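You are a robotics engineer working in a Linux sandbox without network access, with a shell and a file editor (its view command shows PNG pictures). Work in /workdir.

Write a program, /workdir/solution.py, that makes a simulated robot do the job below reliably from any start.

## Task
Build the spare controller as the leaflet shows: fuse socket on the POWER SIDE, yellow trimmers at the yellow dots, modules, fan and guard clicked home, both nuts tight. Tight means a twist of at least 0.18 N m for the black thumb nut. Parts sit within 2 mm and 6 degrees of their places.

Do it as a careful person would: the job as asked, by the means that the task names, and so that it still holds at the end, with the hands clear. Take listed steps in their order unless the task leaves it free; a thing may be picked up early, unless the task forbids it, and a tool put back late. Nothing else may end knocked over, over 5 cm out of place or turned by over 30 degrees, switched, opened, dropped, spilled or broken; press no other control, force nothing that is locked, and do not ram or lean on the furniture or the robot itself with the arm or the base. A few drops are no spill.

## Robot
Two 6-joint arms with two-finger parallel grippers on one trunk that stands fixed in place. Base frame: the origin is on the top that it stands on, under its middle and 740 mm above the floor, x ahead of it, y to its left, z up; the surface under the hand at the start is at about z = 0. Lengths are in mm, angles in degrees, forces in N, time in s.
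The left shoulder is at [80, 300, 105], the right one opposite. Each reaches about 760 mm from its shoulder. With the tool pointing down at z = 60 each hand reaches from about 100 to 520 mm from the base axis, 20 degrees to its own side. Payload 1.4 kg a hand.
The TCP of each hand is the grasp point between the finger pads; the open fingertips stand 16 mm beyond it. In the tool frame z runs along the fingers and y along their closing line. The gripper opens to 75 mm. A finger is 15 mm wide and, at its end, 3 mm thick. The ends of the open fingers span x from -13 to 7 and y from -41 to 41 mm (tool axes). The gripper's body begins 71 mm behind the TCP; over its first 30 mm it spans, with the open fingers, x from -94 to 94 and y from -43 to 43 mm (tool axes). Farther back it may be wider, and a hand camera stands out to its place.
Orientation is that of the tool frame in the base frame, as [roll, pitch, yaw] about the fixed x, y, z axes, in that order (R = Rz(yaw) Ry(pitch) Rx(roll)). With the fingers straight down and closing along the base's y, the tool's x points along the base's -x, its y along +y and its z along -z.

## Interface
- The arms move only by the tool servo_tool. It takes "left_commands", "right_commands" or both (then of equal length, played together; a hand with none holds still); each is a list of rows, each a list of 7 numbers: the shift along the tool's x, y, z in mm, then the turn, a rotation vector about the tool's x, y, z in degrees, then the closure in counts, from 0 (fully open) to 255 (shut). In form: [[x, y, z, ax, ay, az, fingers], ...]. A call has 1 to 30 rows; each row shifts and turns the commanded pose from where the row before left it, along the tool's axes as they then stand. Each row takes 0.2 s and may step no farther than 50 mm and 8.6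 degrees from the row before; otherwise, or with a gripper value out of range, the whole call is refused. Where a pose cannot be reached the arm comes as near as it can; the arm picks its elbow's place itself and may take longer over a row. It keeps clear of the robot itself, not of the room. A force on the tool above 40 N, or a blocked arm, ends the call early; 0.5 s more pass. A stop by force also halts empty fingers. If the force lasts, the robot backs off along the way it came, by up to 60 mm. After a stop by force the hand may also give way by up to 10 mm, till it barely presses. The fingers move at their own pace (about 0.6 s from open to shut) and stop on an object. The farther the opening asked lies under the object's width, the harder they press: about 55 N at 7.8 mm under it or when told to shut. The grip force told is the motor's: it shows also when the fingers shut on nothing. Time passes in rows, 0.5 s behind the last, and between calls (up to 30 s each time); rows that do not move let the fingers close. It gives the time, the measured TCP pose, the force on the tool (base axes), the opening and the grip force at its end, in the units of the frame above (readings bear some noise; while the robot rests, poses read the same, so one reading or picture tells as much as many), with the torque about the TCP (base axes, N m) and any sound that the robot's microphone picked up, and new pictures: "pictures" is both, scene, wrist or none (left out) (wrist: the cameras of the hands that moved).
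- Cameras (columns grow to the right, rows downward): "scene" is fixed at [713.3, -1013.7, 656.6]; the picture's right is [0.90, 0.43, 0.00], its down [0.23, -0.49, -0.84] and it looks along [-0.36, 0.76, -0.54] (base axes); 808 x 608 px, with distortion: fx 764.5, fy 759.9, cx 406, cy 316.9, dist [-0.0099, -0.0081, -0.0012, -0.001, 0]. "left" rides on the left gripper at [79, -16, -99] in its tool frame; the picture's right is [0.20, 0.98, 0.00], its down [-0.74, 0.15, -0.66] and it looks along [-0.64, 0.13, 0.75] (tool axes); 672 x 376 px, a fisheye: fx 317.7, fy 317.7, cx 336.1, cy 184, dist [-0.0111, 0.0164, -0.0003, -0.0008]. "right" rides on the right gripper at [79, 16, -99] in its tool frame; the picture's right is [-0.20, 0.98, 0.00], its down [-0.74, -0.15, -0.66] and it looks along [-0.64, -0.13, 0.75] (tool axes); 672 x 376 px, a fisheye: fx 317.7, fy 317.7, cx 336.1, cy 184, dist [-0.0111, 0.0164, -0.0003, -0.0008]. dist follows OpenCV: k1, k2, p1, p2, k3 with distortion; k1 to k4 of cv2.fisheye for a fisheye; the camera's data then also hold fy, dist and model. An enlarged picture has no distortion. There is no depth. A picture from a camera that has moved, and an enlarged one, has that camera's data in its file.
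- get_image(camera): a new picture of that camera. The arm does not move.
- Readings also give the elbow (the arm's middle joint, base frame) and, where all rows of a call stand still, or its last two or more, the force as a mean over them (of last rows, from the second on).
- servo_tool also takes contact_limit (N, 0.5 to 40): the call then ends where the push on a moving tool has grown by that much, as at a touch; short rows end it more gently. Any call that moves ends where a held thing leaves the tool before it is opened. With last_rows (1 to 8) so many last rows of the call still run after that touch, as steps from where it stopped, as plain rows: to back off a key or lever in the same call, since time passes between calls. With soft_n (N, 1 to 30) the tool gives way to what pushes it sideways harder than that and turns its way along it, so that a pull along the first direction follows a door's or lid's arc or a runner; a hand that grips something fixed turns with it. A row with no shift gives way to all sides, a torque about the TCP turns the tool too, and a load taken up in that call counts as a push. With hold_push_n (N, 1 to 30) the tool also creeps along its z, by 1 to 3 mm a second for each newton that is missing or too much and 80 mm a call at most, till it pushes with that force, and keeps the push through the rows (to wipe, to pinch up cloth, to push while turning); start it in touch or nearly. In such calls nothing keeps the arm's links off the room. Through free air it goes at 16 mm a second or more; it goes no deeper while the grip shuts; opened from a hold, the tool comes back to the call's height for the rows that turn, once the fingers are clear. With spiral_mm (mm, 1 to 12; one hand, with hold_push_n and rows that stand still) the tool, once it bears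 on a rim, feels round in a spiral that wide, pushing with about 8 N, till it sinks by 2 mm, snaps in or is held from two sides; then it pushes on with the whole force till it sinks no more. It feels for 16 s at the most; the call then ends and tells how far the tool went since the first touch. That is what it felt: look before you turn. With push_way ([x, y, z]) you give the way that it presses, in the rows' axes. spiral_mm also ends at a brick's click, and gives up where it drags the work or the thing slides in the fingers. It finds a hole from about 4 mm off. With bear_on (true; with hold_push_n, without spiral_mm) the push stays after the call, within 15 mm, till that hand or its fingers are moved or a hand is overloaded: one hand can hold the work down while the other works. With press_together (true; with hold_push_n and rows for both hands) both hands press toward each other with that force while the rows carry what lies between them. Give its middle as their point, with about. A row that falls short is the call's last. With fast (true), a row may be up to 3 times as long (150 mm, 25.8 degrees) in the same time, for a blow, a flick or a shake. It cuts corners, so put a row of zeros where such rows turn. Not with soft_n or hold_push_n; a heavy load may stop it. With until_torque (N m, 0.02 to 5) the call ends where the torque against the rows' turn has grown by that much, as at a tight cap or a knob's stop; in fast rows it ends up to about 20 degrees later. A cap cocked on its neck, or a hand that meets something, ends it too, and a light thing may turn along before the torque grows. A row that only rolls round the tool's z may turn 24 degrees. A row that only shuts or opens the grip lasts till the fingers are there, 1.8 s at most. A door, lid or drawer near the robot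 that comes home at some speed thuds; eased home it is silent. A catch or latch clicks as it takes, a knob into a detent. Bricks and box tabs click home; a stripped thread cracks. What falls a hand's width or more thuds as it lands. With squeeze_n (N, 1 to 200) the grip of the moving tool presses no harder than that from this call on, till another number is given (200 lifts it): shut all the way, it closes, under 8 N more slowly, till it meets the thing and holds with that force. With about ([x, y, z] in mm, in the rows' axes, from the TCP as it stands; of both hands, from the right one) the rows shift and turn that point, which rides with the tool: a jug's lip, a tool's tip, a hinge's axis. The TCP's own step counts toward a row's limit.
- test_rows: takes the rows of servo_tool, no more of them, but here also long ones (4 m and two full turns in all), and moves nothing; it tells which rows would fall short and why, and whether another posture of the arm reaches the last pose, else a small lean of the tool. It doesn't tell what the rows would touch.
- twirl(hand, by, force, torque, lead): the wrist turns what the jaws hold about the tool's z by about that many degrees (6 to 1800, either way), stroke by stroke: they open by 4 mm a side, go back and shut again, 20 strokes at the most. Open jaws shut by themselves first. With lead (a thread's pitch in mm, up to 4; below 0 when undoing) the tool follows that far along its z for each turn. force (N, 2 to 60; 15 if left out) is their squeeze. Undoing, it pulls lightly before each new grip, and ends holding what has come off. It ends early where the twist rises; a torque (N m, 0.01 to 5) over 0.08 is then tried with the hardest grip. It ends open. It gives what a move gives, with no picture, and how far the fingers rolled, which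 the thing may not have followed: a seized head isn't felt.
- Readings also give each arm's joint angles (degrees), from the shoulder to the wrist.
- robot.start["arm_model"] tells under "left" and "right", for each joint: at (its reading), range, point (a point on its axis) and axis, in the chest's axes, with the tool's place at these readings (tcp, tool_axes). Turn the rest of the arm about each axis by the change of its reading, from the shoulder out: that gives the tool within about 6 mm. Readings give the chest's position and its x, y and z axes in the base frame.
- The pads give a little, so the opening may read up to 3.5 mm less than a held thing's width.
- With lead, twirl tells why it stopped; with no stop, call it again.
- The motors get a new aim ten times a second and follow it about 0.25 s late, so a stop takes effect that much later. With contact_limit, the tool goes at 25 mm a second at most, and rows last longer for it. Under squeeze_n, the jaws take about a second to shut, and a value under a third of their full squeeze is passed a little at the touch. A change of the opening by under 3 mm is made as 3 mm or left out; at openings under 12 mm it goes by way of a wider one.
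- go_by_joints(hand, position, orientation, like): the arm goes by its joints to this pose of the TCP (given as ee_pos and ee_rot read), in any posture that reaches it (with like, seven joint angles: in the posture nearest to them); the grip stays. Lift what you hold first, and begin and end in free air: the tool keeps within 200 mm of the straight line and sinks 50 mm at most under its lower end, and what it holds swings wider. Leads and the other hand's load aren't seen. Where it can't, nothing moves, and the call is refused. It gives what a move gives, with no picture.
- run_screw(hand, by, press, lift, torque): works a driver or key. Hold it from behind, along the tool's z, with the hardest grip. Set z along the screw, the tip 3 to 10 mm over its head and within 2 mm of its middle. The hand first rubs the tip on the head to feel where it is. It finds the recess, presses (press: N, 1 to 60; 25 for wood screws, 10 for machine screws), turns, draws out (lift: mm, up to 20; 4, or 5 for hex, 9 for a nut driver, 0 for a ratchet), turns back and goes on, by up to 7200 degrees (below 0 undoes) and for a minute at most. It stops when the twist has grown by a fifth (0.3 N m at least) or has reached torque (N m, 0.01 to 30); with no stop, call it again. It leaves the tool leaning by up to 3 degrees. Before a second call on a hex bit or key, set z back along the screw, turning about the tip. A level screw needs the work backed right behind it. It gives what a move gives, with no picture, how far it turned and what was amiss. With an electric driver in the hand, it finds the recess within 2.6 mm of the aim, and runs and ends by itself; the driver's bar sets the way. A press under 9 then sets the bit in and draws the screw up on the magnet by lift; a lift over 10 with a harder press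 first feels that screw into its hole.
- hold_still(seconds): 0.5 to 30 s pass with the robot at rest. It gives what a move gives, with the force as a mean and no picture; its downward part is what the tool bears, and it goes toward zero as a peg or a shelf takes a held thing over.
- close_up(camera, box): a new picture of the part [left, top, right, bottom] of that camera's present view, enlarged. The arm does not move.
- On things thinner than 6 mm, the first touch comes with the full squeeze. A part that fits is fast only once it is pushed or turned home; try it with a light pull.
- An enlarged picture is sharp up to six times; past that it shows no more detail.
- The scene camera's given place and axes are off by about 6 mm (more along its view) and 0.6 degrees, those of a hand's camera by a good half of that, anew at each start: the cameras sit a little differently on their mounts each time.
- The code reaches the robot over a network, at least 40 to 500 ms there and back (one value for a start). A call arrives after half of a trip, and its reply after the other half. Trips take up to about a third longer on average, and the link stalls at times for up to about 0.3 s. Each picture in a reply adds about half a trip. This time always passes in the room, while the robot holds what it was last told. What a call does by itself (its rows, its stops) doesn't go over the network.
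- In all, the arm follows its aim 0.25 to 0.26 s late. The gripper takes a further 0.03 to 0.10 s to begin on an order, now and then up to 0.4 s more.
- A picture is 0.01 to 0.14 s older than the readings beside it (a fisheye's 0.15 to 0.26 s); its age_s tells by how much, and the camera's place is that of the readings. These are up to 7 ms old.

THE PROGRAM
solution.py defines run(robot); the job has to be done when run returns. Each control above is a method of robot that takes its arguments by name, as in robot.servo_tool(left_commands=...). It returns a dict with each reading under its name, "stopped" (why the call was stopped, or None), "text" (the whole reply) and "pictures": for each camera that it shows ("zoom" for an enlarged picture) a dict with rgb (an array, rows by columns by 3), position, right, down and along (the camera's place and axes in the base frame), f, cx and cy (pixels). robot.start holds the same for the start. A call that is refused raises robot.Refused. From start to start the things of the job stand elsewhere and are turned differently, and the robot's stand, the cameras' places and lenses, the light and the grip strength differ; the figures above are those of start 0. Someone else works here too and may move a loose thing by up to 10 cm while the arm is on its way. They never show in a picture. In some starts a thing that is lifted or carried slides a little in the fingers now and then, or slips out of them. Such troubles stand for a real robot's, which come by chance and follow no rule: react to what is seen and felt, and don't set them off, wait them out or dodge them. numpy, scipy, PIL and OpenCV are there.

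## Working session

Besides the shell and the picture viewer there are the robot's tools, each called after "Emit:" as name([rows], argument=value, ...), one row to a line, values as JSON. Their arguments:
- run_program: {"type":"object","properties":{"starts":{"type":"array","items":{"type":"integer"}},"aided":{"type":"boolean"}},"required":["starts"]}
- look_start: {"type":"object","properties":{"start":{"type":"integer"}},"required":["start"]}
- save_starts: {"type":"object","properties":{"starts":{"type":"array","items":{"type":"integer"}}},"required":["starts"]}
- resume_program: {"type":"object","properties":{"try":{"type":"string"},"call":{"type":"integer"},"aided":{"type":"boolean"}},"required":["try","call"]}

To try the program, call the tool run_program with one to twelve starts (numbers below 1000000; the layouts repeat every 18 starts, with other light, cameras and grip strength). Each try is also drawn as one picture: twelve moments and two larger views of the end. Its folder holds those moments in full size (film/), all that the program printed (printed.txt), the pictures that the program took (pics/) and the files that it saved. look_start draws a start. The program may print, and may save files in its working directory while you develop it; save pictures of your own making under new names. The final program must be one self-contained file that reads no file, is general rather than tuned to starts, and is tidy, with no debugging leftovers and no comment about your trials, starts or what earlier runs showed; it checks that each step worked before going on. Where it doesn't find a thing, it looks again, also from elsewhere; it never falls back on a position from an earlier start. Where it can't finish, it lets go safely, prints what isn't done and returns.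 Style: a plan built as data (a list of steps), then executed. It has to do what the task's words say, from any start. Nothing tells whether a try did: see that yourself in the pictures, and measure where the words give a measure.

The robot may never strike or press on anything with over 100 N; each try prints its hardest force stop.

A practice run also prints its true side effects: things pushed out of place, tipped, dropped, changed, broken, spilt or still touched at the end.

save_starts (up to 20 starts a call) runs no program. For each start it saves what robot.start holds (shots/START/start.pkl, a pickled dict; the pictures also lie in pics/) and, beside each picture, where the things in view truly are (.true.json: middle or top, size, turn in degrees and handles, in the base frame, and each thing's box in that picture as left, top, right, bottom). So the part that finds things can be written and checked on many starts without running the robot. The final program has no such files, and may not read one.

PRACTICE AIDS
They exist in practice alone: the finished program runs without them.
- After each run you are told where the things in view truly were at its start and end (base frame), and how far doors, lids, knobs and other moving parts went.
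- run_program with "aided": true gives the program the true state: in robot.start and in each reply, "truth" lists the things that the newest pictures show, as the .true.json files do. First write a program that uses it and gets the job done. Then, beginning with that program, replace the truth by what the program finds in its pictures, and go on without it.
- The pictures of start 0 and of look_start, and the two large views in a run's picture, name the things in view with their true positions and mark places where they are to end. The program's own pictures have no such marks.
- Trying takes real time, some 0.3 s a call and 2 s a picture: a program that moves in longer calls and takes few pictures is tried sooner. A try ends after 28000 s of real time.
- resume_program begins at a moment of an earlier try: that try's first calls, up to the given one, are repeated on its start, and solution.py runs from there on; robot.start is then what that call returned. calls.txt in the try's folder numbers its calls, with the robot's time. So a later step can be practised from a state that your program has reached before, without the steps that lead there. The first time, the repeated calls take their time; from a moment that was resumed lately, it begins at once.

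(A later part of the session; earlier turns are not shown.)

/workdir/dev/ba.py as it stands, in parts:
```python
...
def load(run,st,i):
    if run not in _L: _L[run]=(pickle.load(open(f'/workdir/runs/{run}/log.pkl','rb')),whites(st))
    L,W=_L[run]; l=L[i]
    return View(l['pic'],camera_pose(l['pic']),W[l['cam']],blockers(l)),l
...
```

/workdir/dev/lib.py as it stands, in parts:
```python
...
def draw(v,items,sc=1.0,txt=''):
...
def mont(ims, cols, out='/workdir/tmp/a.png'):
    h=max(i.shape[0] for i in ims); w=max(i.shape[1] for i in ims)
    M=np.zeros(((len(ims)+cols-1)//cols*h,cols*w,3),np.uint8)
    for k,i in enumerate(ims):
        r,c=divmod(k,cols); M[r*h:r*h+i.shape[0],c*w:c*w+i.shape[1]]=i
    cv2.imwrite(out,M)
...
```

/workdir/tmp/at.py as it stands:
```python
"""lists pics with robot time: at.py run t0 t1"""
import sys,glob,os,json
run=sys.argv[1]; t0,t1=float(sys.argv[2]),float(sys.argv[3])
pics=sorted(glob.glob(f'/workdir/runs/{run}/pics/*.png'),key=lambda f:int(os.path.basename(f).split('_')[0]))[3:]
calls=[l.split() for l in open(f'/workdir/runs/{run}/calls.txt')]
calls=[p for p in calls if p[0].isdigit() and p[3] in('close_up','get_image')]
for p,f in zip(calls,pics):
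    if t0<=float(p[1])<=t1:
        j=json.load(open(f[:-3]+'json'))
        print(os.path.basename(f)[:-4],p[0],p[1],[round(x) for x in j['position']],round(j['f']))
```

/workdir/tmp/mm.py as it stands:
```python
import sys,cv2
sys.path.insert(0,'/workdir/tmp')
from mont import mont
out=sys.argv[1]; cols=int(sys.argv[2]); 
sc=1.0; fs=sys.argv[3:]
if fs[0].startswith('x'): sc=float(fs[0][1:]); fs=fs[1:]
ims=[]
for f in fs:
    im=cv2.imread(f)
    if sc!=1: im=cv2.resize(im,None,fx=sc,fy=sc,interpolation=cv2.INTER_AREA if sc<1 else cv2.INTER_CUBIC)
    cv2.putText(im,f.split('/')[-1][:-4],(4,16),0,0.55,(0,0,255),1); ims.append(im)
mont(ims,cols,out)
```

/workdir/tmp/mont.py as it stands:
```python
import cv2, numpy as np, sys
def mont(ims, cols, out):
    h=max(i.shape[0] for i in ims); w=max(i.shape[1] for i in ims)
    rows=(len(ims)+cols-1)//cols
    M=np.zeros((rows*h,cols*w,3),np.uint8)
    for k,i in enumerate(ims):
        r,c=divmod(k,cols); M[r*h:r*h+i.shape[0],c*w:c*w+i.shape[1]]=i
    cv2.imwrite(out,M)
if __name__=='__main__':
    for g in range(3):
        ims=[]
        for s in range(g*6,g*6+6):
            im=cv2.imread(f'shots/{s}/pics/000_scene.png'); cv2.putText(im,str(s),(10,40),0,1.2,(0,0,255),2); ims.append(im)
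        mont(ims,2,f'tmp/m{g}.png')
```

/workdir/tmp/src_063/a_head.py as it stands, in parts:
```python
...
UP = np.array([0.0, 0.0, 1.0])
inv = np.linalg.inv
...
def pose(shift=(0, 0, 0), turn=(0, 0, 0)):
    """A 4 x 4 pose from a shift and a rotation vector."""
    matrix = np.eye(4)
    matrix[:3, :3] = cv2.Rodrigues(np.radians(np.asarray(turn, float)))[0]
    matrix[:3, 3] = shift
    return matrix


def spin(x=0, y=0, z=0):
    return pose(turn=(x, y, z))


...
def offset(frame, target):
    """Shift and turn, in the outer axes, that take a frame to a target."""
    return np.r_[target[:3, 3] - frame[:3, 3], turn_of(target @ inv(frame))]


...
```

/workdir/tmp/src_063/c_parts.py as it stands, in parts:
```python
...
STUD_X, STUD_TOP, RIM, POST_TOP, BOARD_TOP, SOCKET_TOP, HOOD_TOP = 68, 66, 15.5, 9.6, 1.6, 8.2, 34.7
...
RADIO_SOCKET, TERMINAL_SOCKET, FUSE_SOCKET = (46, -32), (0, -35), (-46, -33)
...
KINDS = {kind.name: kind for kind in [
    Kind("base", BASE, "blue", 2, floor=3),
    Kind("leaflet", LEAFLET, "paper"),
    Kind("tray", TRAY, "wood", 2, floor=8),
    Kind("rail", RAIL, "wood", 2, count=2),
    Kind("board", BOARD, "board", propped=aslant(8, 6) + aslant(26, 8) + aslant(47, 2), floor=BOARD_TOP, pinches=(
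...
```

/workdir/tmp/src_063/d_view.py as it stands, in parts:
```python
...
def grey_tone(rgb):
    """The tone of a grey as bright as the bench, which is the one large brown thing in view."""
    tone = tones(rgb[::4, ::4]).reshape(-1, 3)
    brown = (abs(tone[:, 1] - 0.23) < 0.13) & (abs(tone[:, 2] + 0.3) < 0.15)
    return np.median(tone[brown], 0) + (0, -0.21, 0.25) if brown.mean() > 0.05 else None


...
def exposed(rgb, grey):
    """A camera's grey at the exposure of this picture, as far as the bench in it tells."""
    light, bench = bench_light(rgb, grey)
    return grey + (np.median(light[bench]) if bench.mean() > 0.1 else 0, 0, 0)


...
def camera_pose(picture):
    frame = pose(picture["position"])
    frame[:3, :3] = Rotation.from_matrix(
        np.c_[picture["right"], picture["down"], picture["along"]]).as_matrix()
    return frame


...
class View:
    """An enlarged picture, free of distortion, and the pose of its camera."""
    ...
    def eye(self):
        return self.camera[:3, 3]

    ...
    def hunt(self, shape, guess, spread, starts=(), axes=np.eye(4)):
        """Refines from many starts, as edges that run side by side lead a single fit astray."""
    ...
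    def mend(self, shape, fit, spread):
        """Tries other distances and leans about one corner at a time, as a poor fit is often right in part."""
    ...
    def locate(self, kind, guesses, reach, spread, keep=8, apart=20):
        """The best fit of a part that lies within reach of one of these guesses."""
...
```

View /workdir/tmp/a.png

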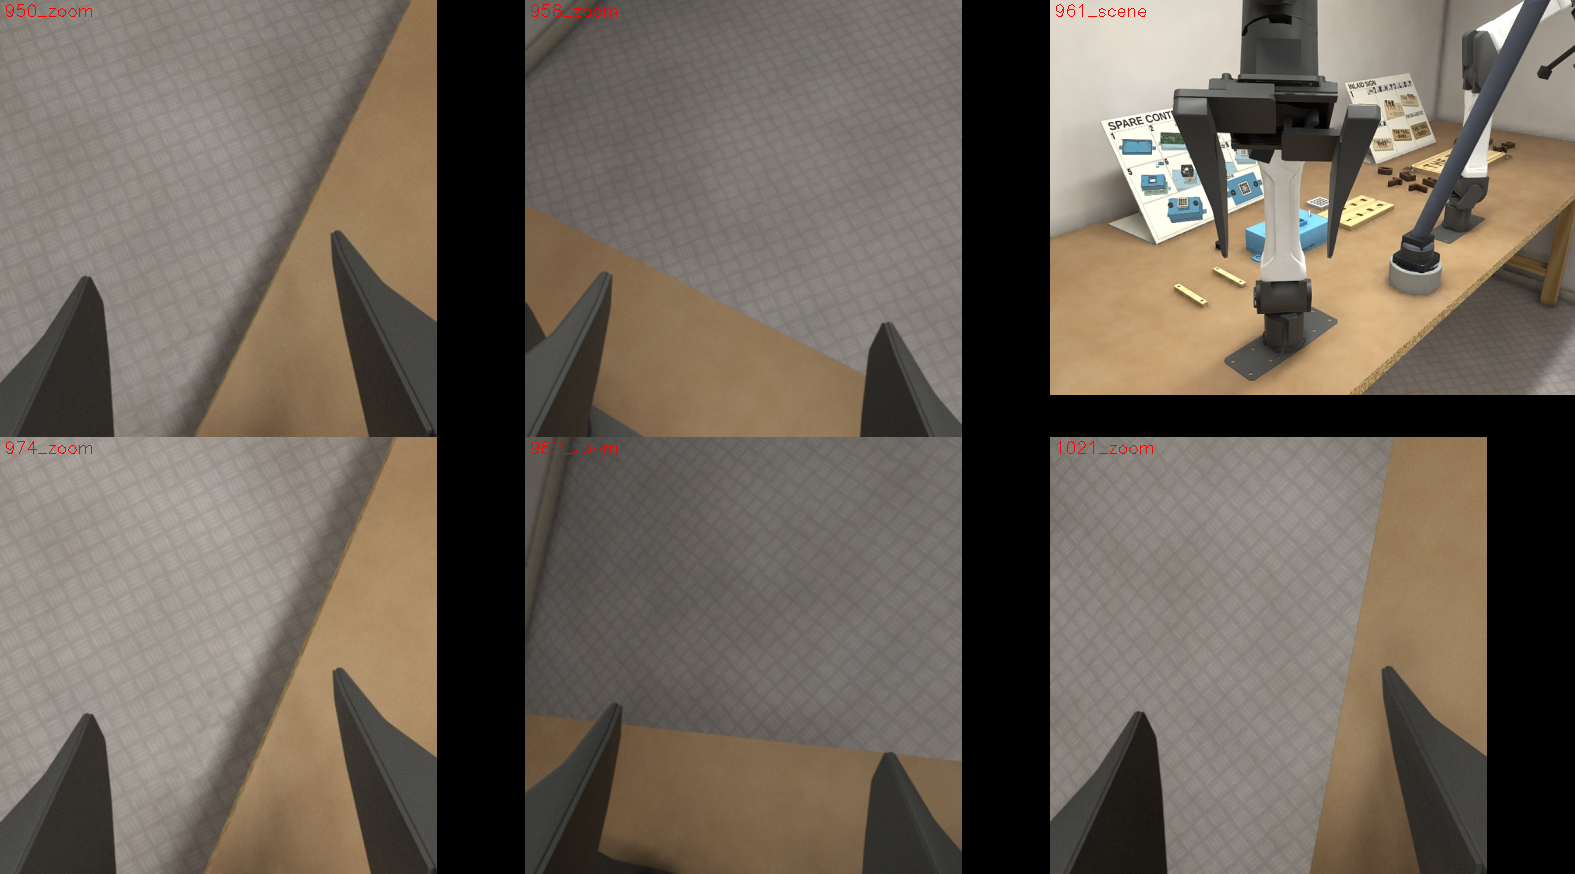

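```bash
cd /workdir && python tmp/at.py 063_start165 1230 1620; awk '$2>1330 && $2<1600' runs/063_start165/calls.txt | awk '{printf "%s:%s:%s ", $1,$2,substr($4,1,2)}'
```

```text
628_zoom 581 1230.8 [199, 595, 215] 755
631_zoom 584 1240.3 [134, 580, 168] 1442
639_zoom 591 1249.3 [131, 580, 171] 1882
642_zoom 594 1252.2 [192, 425, 173] 1880
643_zoom 595 1254.5 [192, 425, 173] 510
645_zoom 597 1257.9 [193, 429, 155] 1882
646_zoom 598 1260.3 [193, 429, 155] 463
658_zoom 610 1275.2 [109, 408, 217] 770
661_zoom 613 1283.2 [109, 408, 185] 1582
666_zoom 618 1290.9 [107, 409, 186] 2069
669_zoom 621 1299.0 [184, 706, 146] 2072
676_zoom 628 1308.8 [156, 716, 198] 777
680_zoom 631 1320.2 [13, 622, 59] 1264
689_zoom 640 1332.0 [23, 632, 64] 2161
692_zoom 643 1340.0 [174, 662, 166] 2116
699_zoom 650 1349.7 [148, 655, 206] 778
702_zoom 653 1357.3 [209, 565, 168] 1541
711_zoom 662 1368.5 [204, 572, 173] 2078
714_zoom 665 1371.8 [292, 412, 169] 2041
715_zoom 666 1372.6 [292, 411, 169] 365
717_zoom 668 1375.8 [292, 409, 151] 2041
718_zoom 669 1376.7 [292, 409, 151] 322
731_zoom 681 1407.4 [290, 413, 183] 2238
732_zoom 682 1409.4 [290, 412, 183] 403
735_zoom 685 1413.2 [288, 406, 191] 426
745_zoom 695 1430.1 [281, 397, 197] 2255
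746_zoom 696 1436.4 [281, 397, 197] 462
749_zoom 699 1439.3 [280, 408, 176] 2199
750_zoom 700 1440.0 [280, 408, 176] 369
753_zoom 703 1442.9 [266, 409, 177] 2196
754_zoom 704 1443.6 [266, 409, 177] 366
761_zoom 711 1451.3 [275, 439, 228] 763
764_zoom 714 1459.7 [294, 353, 108] 1268
773_zoom 723 1471.2 [292, 358, 109] 2075
780_zoom 729 1498.6 [165, 571, 78] 2075
787_zoom 736 1529.1 [284, 559, 242] 755
790_zoom 739 1537.7 [190, 588, 132] 1412
793_zoom 742 1557.4 [375, 553, 175] 1617
797_zoom 745 1572.9 [178, 587, 134] 1390
804_zoom 752 1587.5 [338, 530, 220] 777
807_zoom 755 1591.8 [303, 526, 294] 568
810_zoom 758 1596.0 [308, 575, 209] 763
814_zoom 762 1609.0 [372, 524, 155] 1577
638:1330.1:se 639:1332.0:se 640:1332.0:cl 641:1339.1:se 642:1339.9:go 643:1340.0:cl 644:1343.8:se 645:1344.6:go 646:1345.6:se 647:1347.4:se 648:1348.8:se 649:1349.6:go 650:1349.7:cl 651:1356.4:se 652:1357.2:go 653:1357.3:cl 654:1360.4:se 655:1361.2:se 656:1362.2:se 657:1363.2:se 658:1364.8:se 659:1365.6:se 660:1366.6:se 661:1368.4:se 662:1368.5:cl 663:1370.9:se 664:1371.7:go 665:1371.8:cl 666:1372.6:cl 667:1375.7:se 668:1375.8:cl 669:1376.7:cl 670:1378.2:se 671:1379.4:se 672:1380.4:se 673:1381.2:se 674:1382.4:se 675:1399.2:se 676:1401.3:se 677:1403.5:se 678:1404.4:go 679:1405.5:se 680:1407.3:se 681:1407.4:cl 682:1409.4:cl 683:1412.3:se 684:1413.1:go 685:1413.2:cl 686:1414.7:se 687:1416.3:se 688:1419.1:se 689:1421.3:se 690:1423.5:se 691:1425.7:se 692:1427.5:se 693:1428.2:go 694:1430.0:se 695:1430.1:cl 696:1436.4:cl 697:1438.3:se 698:1439.1:go 699:1439.3:cl 700:1440.0:cl 701:1442.0:se 702:1442.8:go 703:1442.9:cl 704:1443.6:cl 705:1445.5:se 706:1446.3:se 707:1447.1:go 708:1448.9:se 709:1450.4:se 710:1451.2:go 711:1451.3:cl 712:1458.8:se 713:1459.7:go 714:1459.7:cl 715:1462.8:se 716:1463.8:se 717:1465.0:se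 718:1466.2:se 719:1467.6:se 720:1468.4:se 721:1469.4:se 722:1471.1:se 723:1471.2:cl 724:1491.1:se 725:1491.9:go 726:1493.5:se 727:1497.7:se 728:1498.5:go 729:1498.6:cl 730:1521.5:se 731:1522.3:go 732:1523.3:se 733:1525.1:se 734:1528.2:se 735:1529.0:go 736:1529.1:cl 737:1536.9:se 738:1537.7:go 739:1537.7:cl 740:1556.5:se 741:1557.3:go 742:1557.4:cl 743:1572.0:se 744:1572.8:go 745:1572.9:cl 746:1580.2:se 747:1581.2:se 748:1582.0:go 749:1583.8:se 750:1586.6:se 751:1587.4:go 752:1587.5:cl 753:1591.0:se 754:1591.8:go 755:1591.8:cl 756:1595.1:se 757:1595.9:go 758:1596.0:cl 
```

```bash
cd /workdir/runs/063_start165/pics && python ../../../tmp/mm.py /workdir/tmp/a.png 4 x0.6 717_zoom.png 718_zoom.png 731_zoom.png 745_zoom.png 749_zoom.png 753_zoom.png 761_zoom.png 764_zoom.png 773_zoom.png 780_zoom.png 787_zoom.png 790_zoom.png
```

```text
(no output)
```

View /workdir/tmp/a.png

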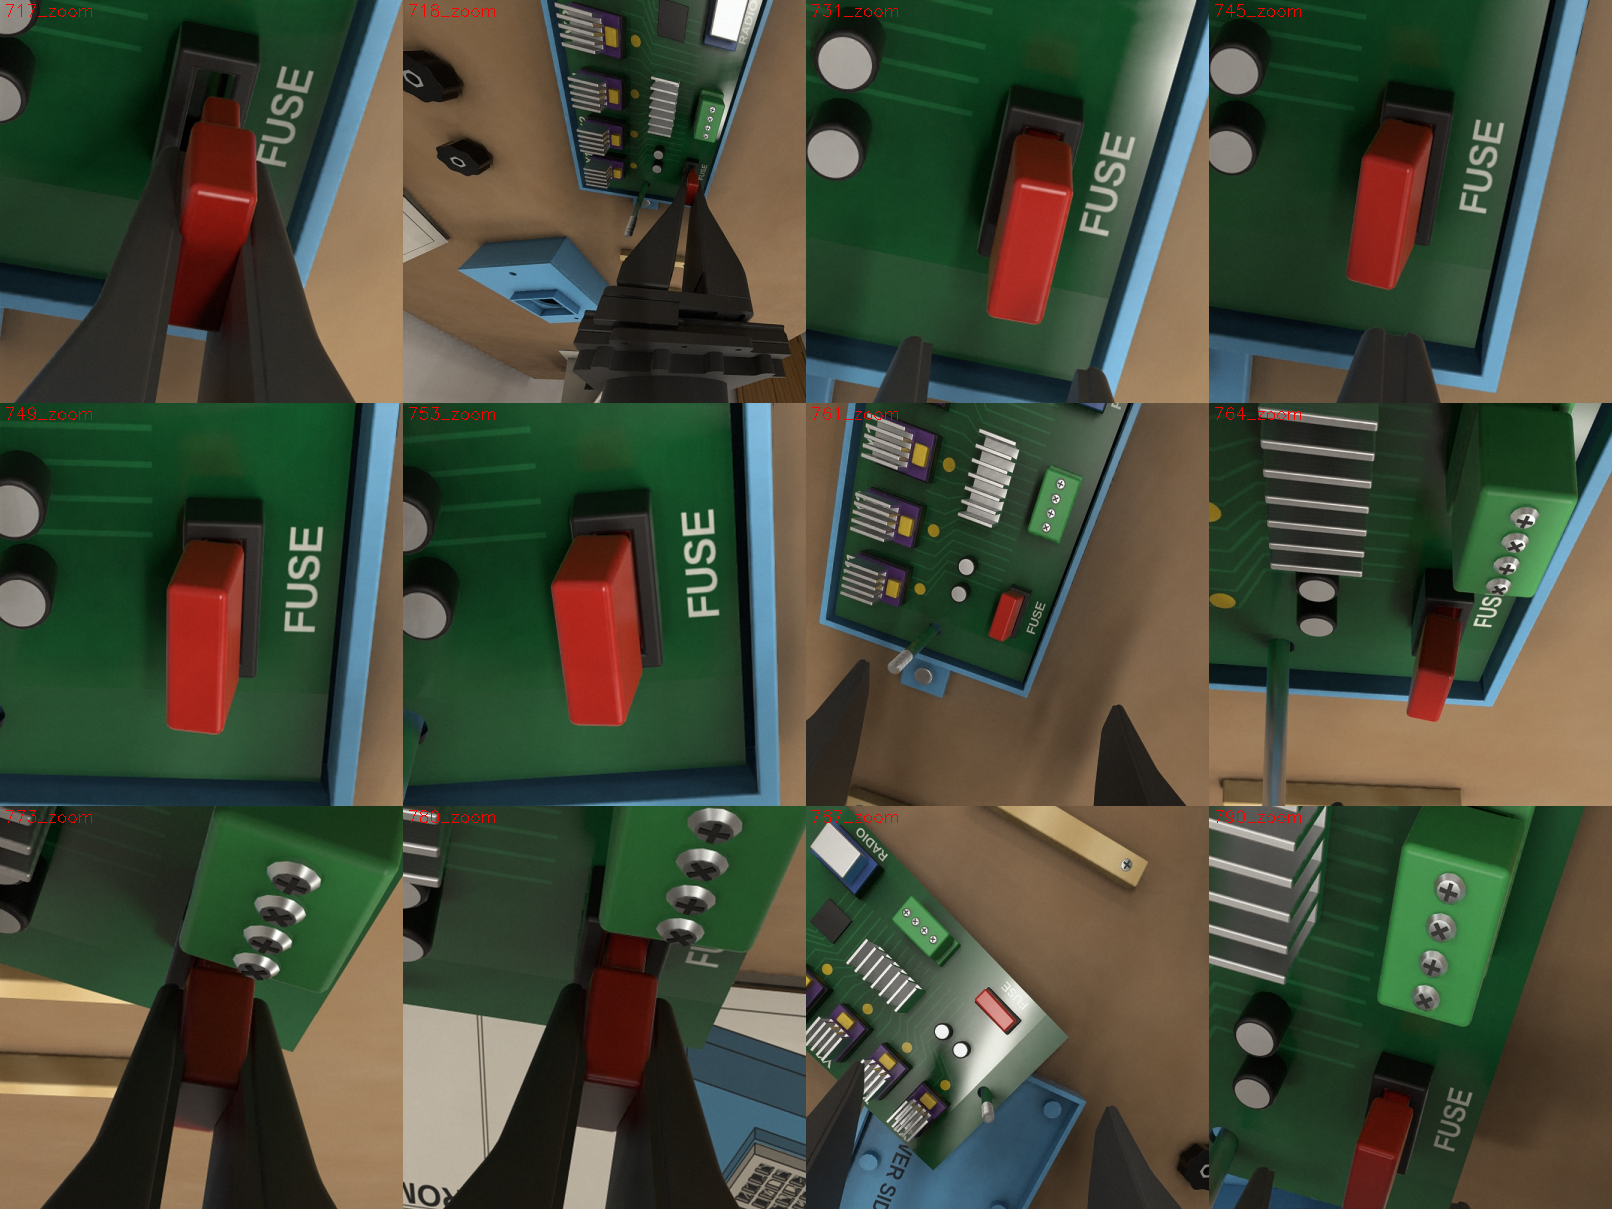

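```bash
cd /workdir && for d in runs/0[456]*; do [ -f $d/log.txt ] || continue; awk -v d=$d '/CHECKPOINT fuse held/{on=1;p=0;s=0;c="";e=""} on&&/ pushed /{p++; e=$0} on&&/ spiral /{s++} on&&/poked|rammed/{c=c "P"} on&&/CHECK fuse/{c=c "c"} on&&/TROUBLE/{c=c "T"} /CHECKPOINT fuse done/{if(on)print d,"push",p,"spiral",s,c; on=0}' $d/log.txt; done | awk '{split($1,a,"start"); print a[2]%18, $0}' | sort -n | awk '$6>0||$7!=""||$4>1' ; echo; grep -l "CHECKPOINT fuse done" runs/0[456]*/log.txt | wc -l; grep -n "FUSE" src/c_parts.py; sed -n '/Kind("fuse"/,+3p' src/c_parts.py; grep -n "def bear_down" -A16 src/e_arm.py
```

```text
0 runs/040_start36 push 1 spiral 1 
0 runs/050_start144 push 1 spiral 1 
0 runs/062_start0 push 0 spiral 1 
1 runs/041_start19 push 1 spiral 1 
1 runs/044_start55 push 2 spiral 1 
1 runs/046_start91 push 1 spiral 1 
1 runs/054_start145 push 2 spiral 1 
1 runs/062_start1 push 2 spiral 1 
2 runs/041_start20 push 0 spiral 1 
2 runs/045_start74 push 1 spiral 1 
2 runs/054_start146 push 2 spiral 1 
3 runs/043_start39 push 2 spiral 1 
3 runs/044_start57 push 1 spiral 1 
3 runs/045_start75 push 0 spiral 1 
3 runs/046_start93 push 2 spiral 1 c
3 runs/050_start129 push 0 spiral 1 
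3 runs/054_start147 push 0 spiral 1 
4 runs/041_start40 push 0 spiral 1 
4 runs/045_start76 push 0 spiral 1 
4 runs/046_start94 push 2 spiral 1 c
4 runs/051_start130 push 1 spiral 1 
5 runs/043_start41 push 2 spiral 1 
5 runs/044_start59 push 1 spiral 1 
5 runs/046_start95 push 2 spiral 1 
5 runs/051_start131 push 2 spiral 1 
5 runs/054_start149 push 2 spiral 1 cP
6 runs/041_start24 push 0 spiral 1 
6 runs/045_start78 push 1 spiral 1 
6 runs/046_start96 push 2 spiral 1 cPP
6 runs/062_start6 push 2 spiral 1 cP
7 runs/041_start25 push 0 spiral 1 
7 runs/044_start61 push 2 spiral 1 
7 runs/046_start97 push 1 spiral 1 
7 runs/051_start133 push 0 spiral 1 
7 runs/062_start7 push 1 spiral 1 
8 runs/043_start44 push 0 spiral 1 
8 runs/045_start80 push 0 spiral 1 
8 runs/046_start98 push 0 spiral 1 
8 runs/051_start134 push 1 spiral 1 
9 runs/041_start27 push 1 spiral 1 
9 runs/043_start45 push 1 spiral 1 
9 runs/046_start99 push 0 spiral 1 
9 runs/051_start135 push 2 spiral 1 
10 runs/043_start46 push 2 spiral 1 c
10 runs/045_start82 push 2 spiral 1 
10 runs/051_start136 push 2 spiral 1 
11 runs/042_start29 push 2 spiral 1 
11 runs/050_start119 push 1 spiral 1 
11 runs/054_start137 push 2 spiral 1 
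11 runs/054_start155 push 1 spiral 1 
11 runs/062_start11 push 0 spiral 1 
12 runs/044_start66 push 2 spiral 1 
12 runs/045_start84 push 1 spiral 1 
12 runs/050_start120 push 2 spiral 1 c
12 runs/051_start138 push 1 spiral 1 
12 runs/062_start12 push 2 spiral 1 
13 runs/042_start31 push 1 spiral 1 
13 runs/044_start67 push 2 spiral 1 
13 runs/050_start121 push 1 spiral 1 
13 runs/051_start139 push 2 spiral 1 
14 runs/042_start32 push 1 spiral 1 
14 runs/044_start68 push 1 spiral 1 
14 runs/050_start122 push 2 spiral 1 
14 runs/054_start140 push 1 spiral 1 
15 runs/043_start33 push 2 spiral 1 
15 runs/045_start87 push 0 spiral 1 
15 runs/050_start123 push 2 spiral 1 
15 runs/054_start141 push 1 spiral 1 
16 runs/043_start34 push 1 spiral 1 
16 runs/044_start70 push 0 spiral 1 
16 runs/050_start124 push 1 spiral 1 
16 runs/054_start142 push 0 spiral 1 
17 runs/043_start35 push 1 spiral 1 
17 runs/050_start125 push 0 spiral 1 
17 runs/054_start143 push 2 spiral 1 cP

78
7:RADIO_SOCKET, TERMINAL_SOCKET, FUSE_SOCKET = (46, -32), (0, -35), (-46, -33)
29:    *socket(RADIO_SOCKET, 9, 6), *socket(TERMINAL_SOCKET, 10, 4, "green"), *socket(FUSE_SOCKET, 8, 2),
48:FUSE = Shape([box(span(8), span(2.05), (0, 7.7), "red", 0.7), box(span(9.5), span(3.5), (7.7, 20.7), "red", 0.7)])
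153:    Kind("fuse", FUSE, "red", **BLOCK, lean=6, pinches=(
    Kind("fuse", FUSE, "red", **BLOCK, lean=6, pinches=(
        Pinch(0, span(9.5), span(2.3), (10.5, 19)), Pinch(1, span(5.5), span(3.5), (10, 19)),
        Pinch(2, span(5.5), span(2.3), (0, 20.7)))),
    Kind("hood", HOOD, "blue", 2, propped=aslant(12, 6) + aslant(28, 8), floor=HOOD_TOP,
249:    def bear_down(self, force, **options):
250-        self.send(np.zeros((8, 6)), hold_push_n=force, push_way=(-UP @ self.tool[:3, :3]).tolist(), **options)
251-
252-    def open_to(self, opening, now=True):
253-        self.closure = int(np.clip(round(255 * (1 - opening / FULL_OPENING)), 0, 255))
254-        if now:
255-            self.send([np.zeros(6)])
256-
257-    def view(self, point, radius):
258-        """An enlarged picture from the hand's camera of what lies within a radius of a point."""
259-        seen = carry(inv(self.tool @ self.mount), point)
260-        angle = np.arctan2(norm(seen[:2]), seen[2])
261-        bent = angle * np.polyval([*self.lens["dist"][::-1], 1], angle ** 2)
262-        middle = (self.lens["cx"], self.lens["cy"]) + self.lens["f"] * bent * seen[:2] / (norm(seen[:2]) + 1e-9)
263-        size = np.array(self.lens["rgb"].shape[1::-1])
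264-        half = np.clip(self.lens["f"] * np.arctan(radius / norm(seen)), 45, (250, size[1] / 2)).astype(int)
265-        middle = np.clip(middle, half, size - half).astype(int)
```

```bash
cd /workdir && for s in 154 168; do echo == $s; python - <<E
import glob,os,json
run='063_start$s'
calls=[l.split() for l in open(f'/workdir/runs/{run}/calls.txt')]
t=[float(p[1]) for p in calls]
print([(p[0],p[1],round(b-a)) for p,a,b in zip(calls[1:],t,t[1:]) if b-a>14 and p[3]=='servo_tool'])
E
done
```

```text
== 154
[('30', '83.1', 24), ('36', '108.7', 18), ('87', '233.8', 20), ('109', '285.4', 18), ('119', '324.6', 25), ('129', '354.0', 14), ('158', '420.9', 18), ('199', '521.0', 14), ('270', '680.7', 16), ('321', '803.5', 18), ('350', '868.9', 17), ('372', '928.5', 17), ('420', '1041.9', 14), ('442', '1099.7', 16), ('461', '1150.6', 16), ('507', '1262.7', 17), ('632', '1561.1', 17), ('658', '1627.1', 15), ('676', '1671.2', 17), ('709', '1755.7', 17)]
== 168
[('30', '76.3', 25), ('33', '97.8', 20), ('36', '118.1', 19), ('58', '162.2', 15), ('111', '271.2', 16), ('257', '553.6', 16), ('377', '780.5', 18), ('465', '997.3', 17), ('653', '1336.8', 17), ('796', '1602.1', 17)]
```

```bash
cd /workdir; cmp solution.py tmp/solution_063.py && echo same; for r in 046_start93 046_start94 054_start149 046_start96 062_start6 043_start46 050_start120 054_start143; do echo "== $r"; awk '/CHECKPOINT fuse held/{on=1} on&&/before|enter|spiral|pushed|poked|rammed|CHECK fuse|heard|TROUBLE/{print substr($0,1,170)} /CHECKPOINT fuse done/{on=0}' runs/$r/log.txt; done
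```

```text
same
== 046_start93
667 before  [-0.18 -0.01 10.49 -0.2  -0.22  0.1 ]
668 enter  [ 0.6   0.05  4.37 -0.2  -0.23  0.1  -0.7   0.4   3.5 ]
669 spiral  [ 0.61 -0.1   0.13 -1.39  1.18 -0.3  -1.3  -0.3   8.5 ]
670 pushed  [ 0.74 -0.09 -0.17 -1.51  0.89 -0.19 18.   -0.3   1.1  17.6 ]
671 pushed  [ 0.9  0.2 -0.3 -1.8  0.6 -0.2 24.  -1.2  0.9 24.1]
676 CHECK fuse  [ 0.21 -0.37  0.27 -2.24  0.84 -0.1 ]
682    >  servo_tool heard: snap
== 046_start94
673 before  [ 0.19  0.05  8.67 -0.06 -0.18 -0.07]
674 enter  [ 0.57  0.09  5.46 -0.16 -0.19 -0.07  0.3   2.    5.2 ]
675 spiral  [ 0.81  0.26  1.77 -1.74 -0.47 -0.14  0.2  -0.7  10.  ]
676 pushed  [ 0.62  0.17  1.37 -1.74 -0.46 -0.34 18.   -0.6   1.6  17.6 ]
677 pushed  [ 0.6 -0.   0.9 -1.9 -0.6 -0.3 24.  -0.7  0.9 23.3]
682 CHECK fuse  [-0.26 -0.25  1.75 -2.54  0.5   0.09]
688    >  servo_tool heard: snap
== 054_start149
770 before  [ 1.33  1.1   8.11  0.21 -0.02  0.09]
771 enter  [-0.68 -0.81  4.76 -0.28  0.29  0.1   0.8  -1.8   3.4 ]
772 spiral  [-0.08 -1.31  1.6  -0.57  0.99  0.31 -1.5  -2.   10.1 ]
773 pushed  [-0.22 -1.11  1.1  -0.57  1.09  0.31 18.   -1.   -2.6  16.7 ]
774 pushed  [-0.5 -1.   0.5 -0.9  1.4  0.2 24.  -3.5 -2.3 22.9]
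779 CHECK fuse  [ 0.03  0.17  3.07 -0.7   2.13  1.97]
786    >  servo_tool heard: snap
786 poked  [ 0.06 -0.76 -0.9  -0.77 -0.73  0.   18.   -1.6  -2.2  16.9 ]
== 046_start96
683 before  [ 0.45  0.35  9.3  -0.11  0.    0.05]
684 enter  [ 1.87 -0.52  5.37 -0.23 -0.39 -0.05  0.8   1.7   5.3 ]
685 spiral  [ 1.38 -1.31  1.72 -0.37  0.62  0.37 -0.7   1.7   9.7 ]
686 pushed  [ 1.33 -1.39  1.01 -0.59  0.23  0.28 18.   -0.6   2.8  16.2 ]
687 pushed  [ 1.8 -0.9 -0.1 -0.8 -0.3  0.3 24.  -0.6  1.7 22.3]
692 CHECK fuse  [ 0.2  -0.27  1.33 -1.42 -0.13  1.3 ]
699 poked  [ 2.38  1.59 -2.13  1.43 -1.52 -0.02 18.   -0.4   1.4  16.2 ]
700    >  servo_tool heard: snap
700 poked  [ 3.2  1.4 -3.7  2.  -2.4 -0.1 24.  -1.8  2.  22. ]
== 062_start6
800 before  [ 0.48 -0.18  9.29 -0.25 -0.43 -0.03]
801 enter  [ 0.76  0.04  5.37 -0.15 -0.44 -0.13 -0.7  -1.1   2.6 ]
802 spiral  [ 0.53 -0.75  0.29 -0.29  0.77  0.17  0.1   1.3   9.9 ]
803 pushed  [ 0.74 -0.9  -0.92 -0.41  0.48  0.07 18.    0.3   2.2  15.8 ]
804 pushed  [ 0.9 -0.5 -1.6 -0.7 -0.   0.1 24.  -1.2 -0.3 22.3]
809 CHECK fuse  [ 0.15 -0.43  0.42 -3.11  0.14  0.61]
816    >  servo_tool heard: snap
816 poked  [ 3.05  0.11 -1.23  1.1  -1.86 -0.1  18.    0.1   1.8  16.3 ]
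== 043_start46
608 before  [-0.   -0.01  9.13 -0.05 -0.16  0.03]
609 enter  [-0.03 -0.04  4.57 -0.04  0.14 -0.08 -0.6   1.5   5.5 ]
610 spiral  [-0.79 -0.32  0.28  1.77 -0.89  0.1  -2.4   0.    8.1 ]
611 pushed  [-1.19 -0.31 -0.52  1.77 -0.89  0.1  18.   -1.2   0.9  19.2 ]
612 pushed  [-1.3 -0.4 -1.   1.8 -0.9  0.  24.  -2.1  0.6 23.9]
617 CHECK fuse  [-0.01  0.18  1.42  2.15 -1.27  0.02]
623    >  servo_tool heard: snap
== 050_start120
607 before  [-0.17  0.5   9.03  0.04 -0.09 -0.05]
608 enter  [ 0.81 -1.2   4.11 -0.26 -0.09  0.04 -0.3   0.9   4.2 ]
609 spiral  [ 1.45  0.18 -0.91 -1.3   1.7   0.2  -1.9  -0.3   9.6 ]
610 pushed  [ 1.66  0.18 -1.12 -1.3   1.7   0.2  18.   -1.1   1.5  18.2 ]
611 pushed  [ 1.8  0.1 -1.2 -1.3  1.7  0.2 24.  -1.   1.4 25.2]
616 CHECK fuse  [ 0.02 -0.19  0.67 -1.49  1.66  1.22]
622    >  servo_tool heard: snap
== 054_start143
664 before  [ 0.11 -0.23  9.01  0.06 -0.05  0.02]
665 enter  [-0.17 -0.41  4.09 -0.04 -0.34  0.01  0.5  -0.4   3.3 ]
666 spiral  [-0.13 -0.06  0.07  1.74 -2.63 -0.18 -3.2  -0.7   9.4 ]
667 pushed  [-0.17  0.06 -0.3   1.83 -2.74 -0.08 18.   -3.8   1.9  18.1 ]
668 pushed  [-0.3 -0.1 -0.9  2.3 -2.9  0.  24.  -5.9  2.  23.3]
673 CHECK fuse  [ 0.12  0.15  1.51  2.2  -3.44 -1.24]
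680    >  servo_tool heard: snap
680 poked  [ 2.81  2.01 -0.08  0.28 -1.93  0.3  18.   -2.8   0.7  17.3 ]
```

```bash
cd /workdir && sed -n 175,256p src/e_arm.py; grep -n "class Link" -A28 src/*.py | cut -d- -f3- | head -40
```

```text
        frame[:3, :3] = Rotation.from_euler("xyz", self.read("ee_rot"), degrees=True).as_matrix()
        return frame

    @property
    def read_joints(self):
        return self.solve(self.read_pose)

    @property
    def joints(self):
        return self.read_joints + self.trim

    @property
    def tool(self):
        return self.tool_at(self.joints)

    @property
    def opening(self):
        return self.read("gripper_width")

    def rolled(self, tool):
        """How far the hand has turned on from a tool pose, about its z."""
        roll = self.joints[5] - self.solve(tool)[5]
        return roll + heading((inv(tool @ spin(z=roll)) @ self.tool)[:3, 0])

    def relax(self):
        """Sets the command to where the arm is, which ends any push."""
        self.command = self.read_joints
        with suppress(Trouble):
            self.reply = self.robot.go_by_joints(hand=self.name, position=self.read("ee_pos"),
                                                 orientation=self.read("ee_rot"), like=self.read("joint angles"))

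    def send(self, steps, **options):
        rows = [[*map(float, step), self.closure] for step in steps]
        self.reply = self.robot.servo_tool(**{f"{self.name}_commands": rows}, **options)
        ended = bool(self.reply["stopped"]) or "out of reach" in self.reply["text"]
        if ended or "hold_push_n" in options:
            self.command = None
        return not ended

    def lead(self, command, way):
        """What to add to a command, so that joints that go this way overcome their friction."""
        lag = np.clip(command - self.read_joints + SAG, -1.3 * FRICTION, 1.3 * FRICTION)
        moving = np.sign(way) * np.maximum(np.sign(way) * lag, 0.85 * FRICTION)
        share = np.clip(abs(way) / 0.08 - 0.5, 0, 1)
        return share * moving + (1 - share) * lag - SAG

    def follow(self, path, stride=45.0, **options):
        """Goes through these joints by rows no longer than the stride; False if the call ended early."""
        if not np.isfinite(path).all():
            raise Trouble(f"the {self.name} arm is too short")
        if self.command is None:
            self.relax()
        path = [self.read_joints] + [joints - self.trim for joints in path]
        commands = [joints + self.lead(self.command, joints - last) for last, joints in zip(path, path[1:])]
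        rows = []
        for command in np.clip(commands, -ENDS, ENDS):
            for count in itertools.count(1):
                tools = self.tool_at(np.linspace(self.command, command, count + 1))
                steps = np.array([np.r_[step[:3, 3], turn_of(step)] for step in inv(tools[:-1]) @ tools[1:]])
                if norm(steps[:, :3], axis=1).max() <= stride and norm(steps[:, 3:], axis=1).max() <= 8.4:
                    break
            rows += list(steps)
            self.command = command
        return all(self.send(rows[first:first + 30], **options) for first in range(0, len(rows), 30))

    def settle(self, joints, within=0.5, tries=3):
        """Creeps up on these joints until the tool is within so many mm of where they put it."""
        for _ in range(tries):
            miss = offset(self.tool, self.tool_at(joints))
            if norm(miss[:3]) < within and norm(miss[3:]) < within:
                return
            if not self.follow([joints], stride=max(norm(miss[:3]) / 2, 3)):
                raise Trouble("the hand met something")

    def bear_down(self, force, **options):
        self.send(np.zeros((8, 6)), hold_push_n=force, push_way=(-UP @ self.tool[:3, :3]).tolist(), **options)

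    def open_to(self, opening, now=True):
        self.closure = int(np.clip(round(255 * (1 - opening / FULL_OPENING)), 0, 255))
        if now:
            self.send([np.zeros(6)])

src/e_arm.py:67:class Link:
    """Passes calls on to the robot, and notes whether it hears a part click home."""

    def __init__(self, robot):
        self.robot, self.start, self.clicked = robot, robot.start, False

    def __getattr__(self, control):
        def call(**arguments):
            try:
                reply = getattr(self.robot, control)(**arguments)
            except self.robot.Refused as refusal:
                raise Trouble(f"{control} was refused: {refusal}") from refusal
            self.clicked |= bool(re.search("heard:.*(snap|click)", reply["text"]))
            return reply
        return call


class Arm:
    """One arm. Its joints and poses are the true ones, as far as its trim is known."""

    def __init__(self, robot, name):
        self.robot, self.name, self.side = robot, name, 1 if name == "left" else -1
        self.foot = np.array([60.0, 300.0 * self.side, 0.0])
        self.reply, self.lens = robot.start, robot.start["pictures"][name]
        self.trim = np.zeros(6)
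        self.mount = self.given_mount = inv(self.read_pose) @ camera_pose(self.lens)
        self.grey = grey_tone(self.lens["rgb"])
        self.parked = PARKED * (self.side, 1, 1, 1, 1, 1)
        self.command, self.closure, self.calibrated = None, 0, False
```

```bash
cd /workdir && sed -n 265,282p src/e_arm.py; cat > tmp/f1.py <<'E'
import sys; sys.path.insert(0,'/workdir/dev')
from lib import *
def pic(run,n):
    f=f'/workdir/runs/{run}/pics/{n}_zoom'; j=json.load(open(f+'.json')); j['rgb']=cv2.imread(f+'.png')[...,::-1].copy(); return j
def view_of(run,n,side='left'):
    g=grey_tone(cv2.imread(f'/workdir/runs/{run}/pics/000_{side}.png')[...,::-1]); p=pic(run,n)
    return View(p,camera_pose(p),exposed(p['rgb'],g))
if __name__=='__main__':
  run='063_start165'; ims=[]
  B=KINDS['board']; F=KINDS['fuse']
  for a,b in ((731,732),(745,746),(749,750),(753,754)):
    vb=view_of(run,b); vf=view_of(run,a)
    g=pose((295,450,POST_TOP),(0,0,-90))
    fb=vb.locate(B,[g@spin(z=y) for y in range(-6,7,2)],30,(20,6),apart=1); fb=vb.mend(B.shape,fb,(10,4))
    seat=fb.pose@pose((*FUSE_SOCKET,BOARD_TOP))
    ff=vf.hunt(F.shape,seat@pose(1.5*UP),(2,2,3,3,3,3))
    print(a,f'board {fb.edges:.2f}x{fb.paints:.2f} fuse {ff.edges:.2f}x{ff.paints:.2f}',offset(np.eye(4),inv(seat)@ff.pose),fb.pose[:3,3])
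    ims+= [draw(vf,[(F.shape,ff.pose,(0,255,255)),(B.shape,fb.pose,(255,0,255))],.6),draw(vb,[(B.shape,fb.pose,(255,0,255))],.6)]
  mont(ims,4)
E
python tmp/f1.py
```

```text
        middle = np.clip(middle, half, size - half).astype(int)
        frame = np.r_[middle - half, middle + half].tolist()
        picture = self.robot.close_up(camera=self.name, box=frame)["pictures"]["zoom"]
        camera = self.tool @ self.mount @ inv(self.read_pose @ self.given_mount) @ camera_pose(picture)
        return View(picture, camera, exposed(picture["rgb"], self.grey))

    def find_mount(self):
        """Corrects the place of the hand's camera by where it sees the fingertips."""
        view, tool = self.view(self.tool[:3, 3], 60), self.tool
        view.size[1] = min(view.size[1], view.project(carry(tool, [(6, 45, -30), (6, -45, -30)]))[:, 1].min())
        shape = Shape(fingers(self.opening))
        starts = [tool @ pose(shift) for shift in np.r_[np.zeros((1, 3)), 4 * np.eye(3), -4 * np.eye(3)]]
        first = max((view.refine(shape, start, (4, 0.3), 5, 300) for start in starts), key=lambda fit: fit.score)
        fit = view.refine(shape, placed(tool, first.pose[:3, 3]), (2.5, 0.3), 1.5)
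        DEV("mount", view, [(shape, fit)], offset(np.eye(4), inv(tool) @ fit.pose))
        if fit.score > 0.4:
            self.mount = inv(fit.pose) @ tool @ self.mount
        return fit.score > 0.4
731 board 0.71x0.71 fuse 0.89x0.72 [-0.36  0.12  2.06  2.29 -1.01  0.81] [298.24 434.1   15.31]
745 board 0.76x0.70 fuse 0.94x0.76 [ 0.02 -0.02  1.22 -9.08  0.3  -0.14] [297.84 432.99  13.34]
749 board 0.72x0.70 fuse 0.84x0.75 [-0.45  2.1  -0.12 -2.31 -0.53 -0.12] [299.32 434.2   15.37]
753 board 0.74x0.71 fuse 0.92x0.78 [-0.46 -0.02  0.78 -8.43  1.61  0.06] [299.96 433.66  15.16]
```

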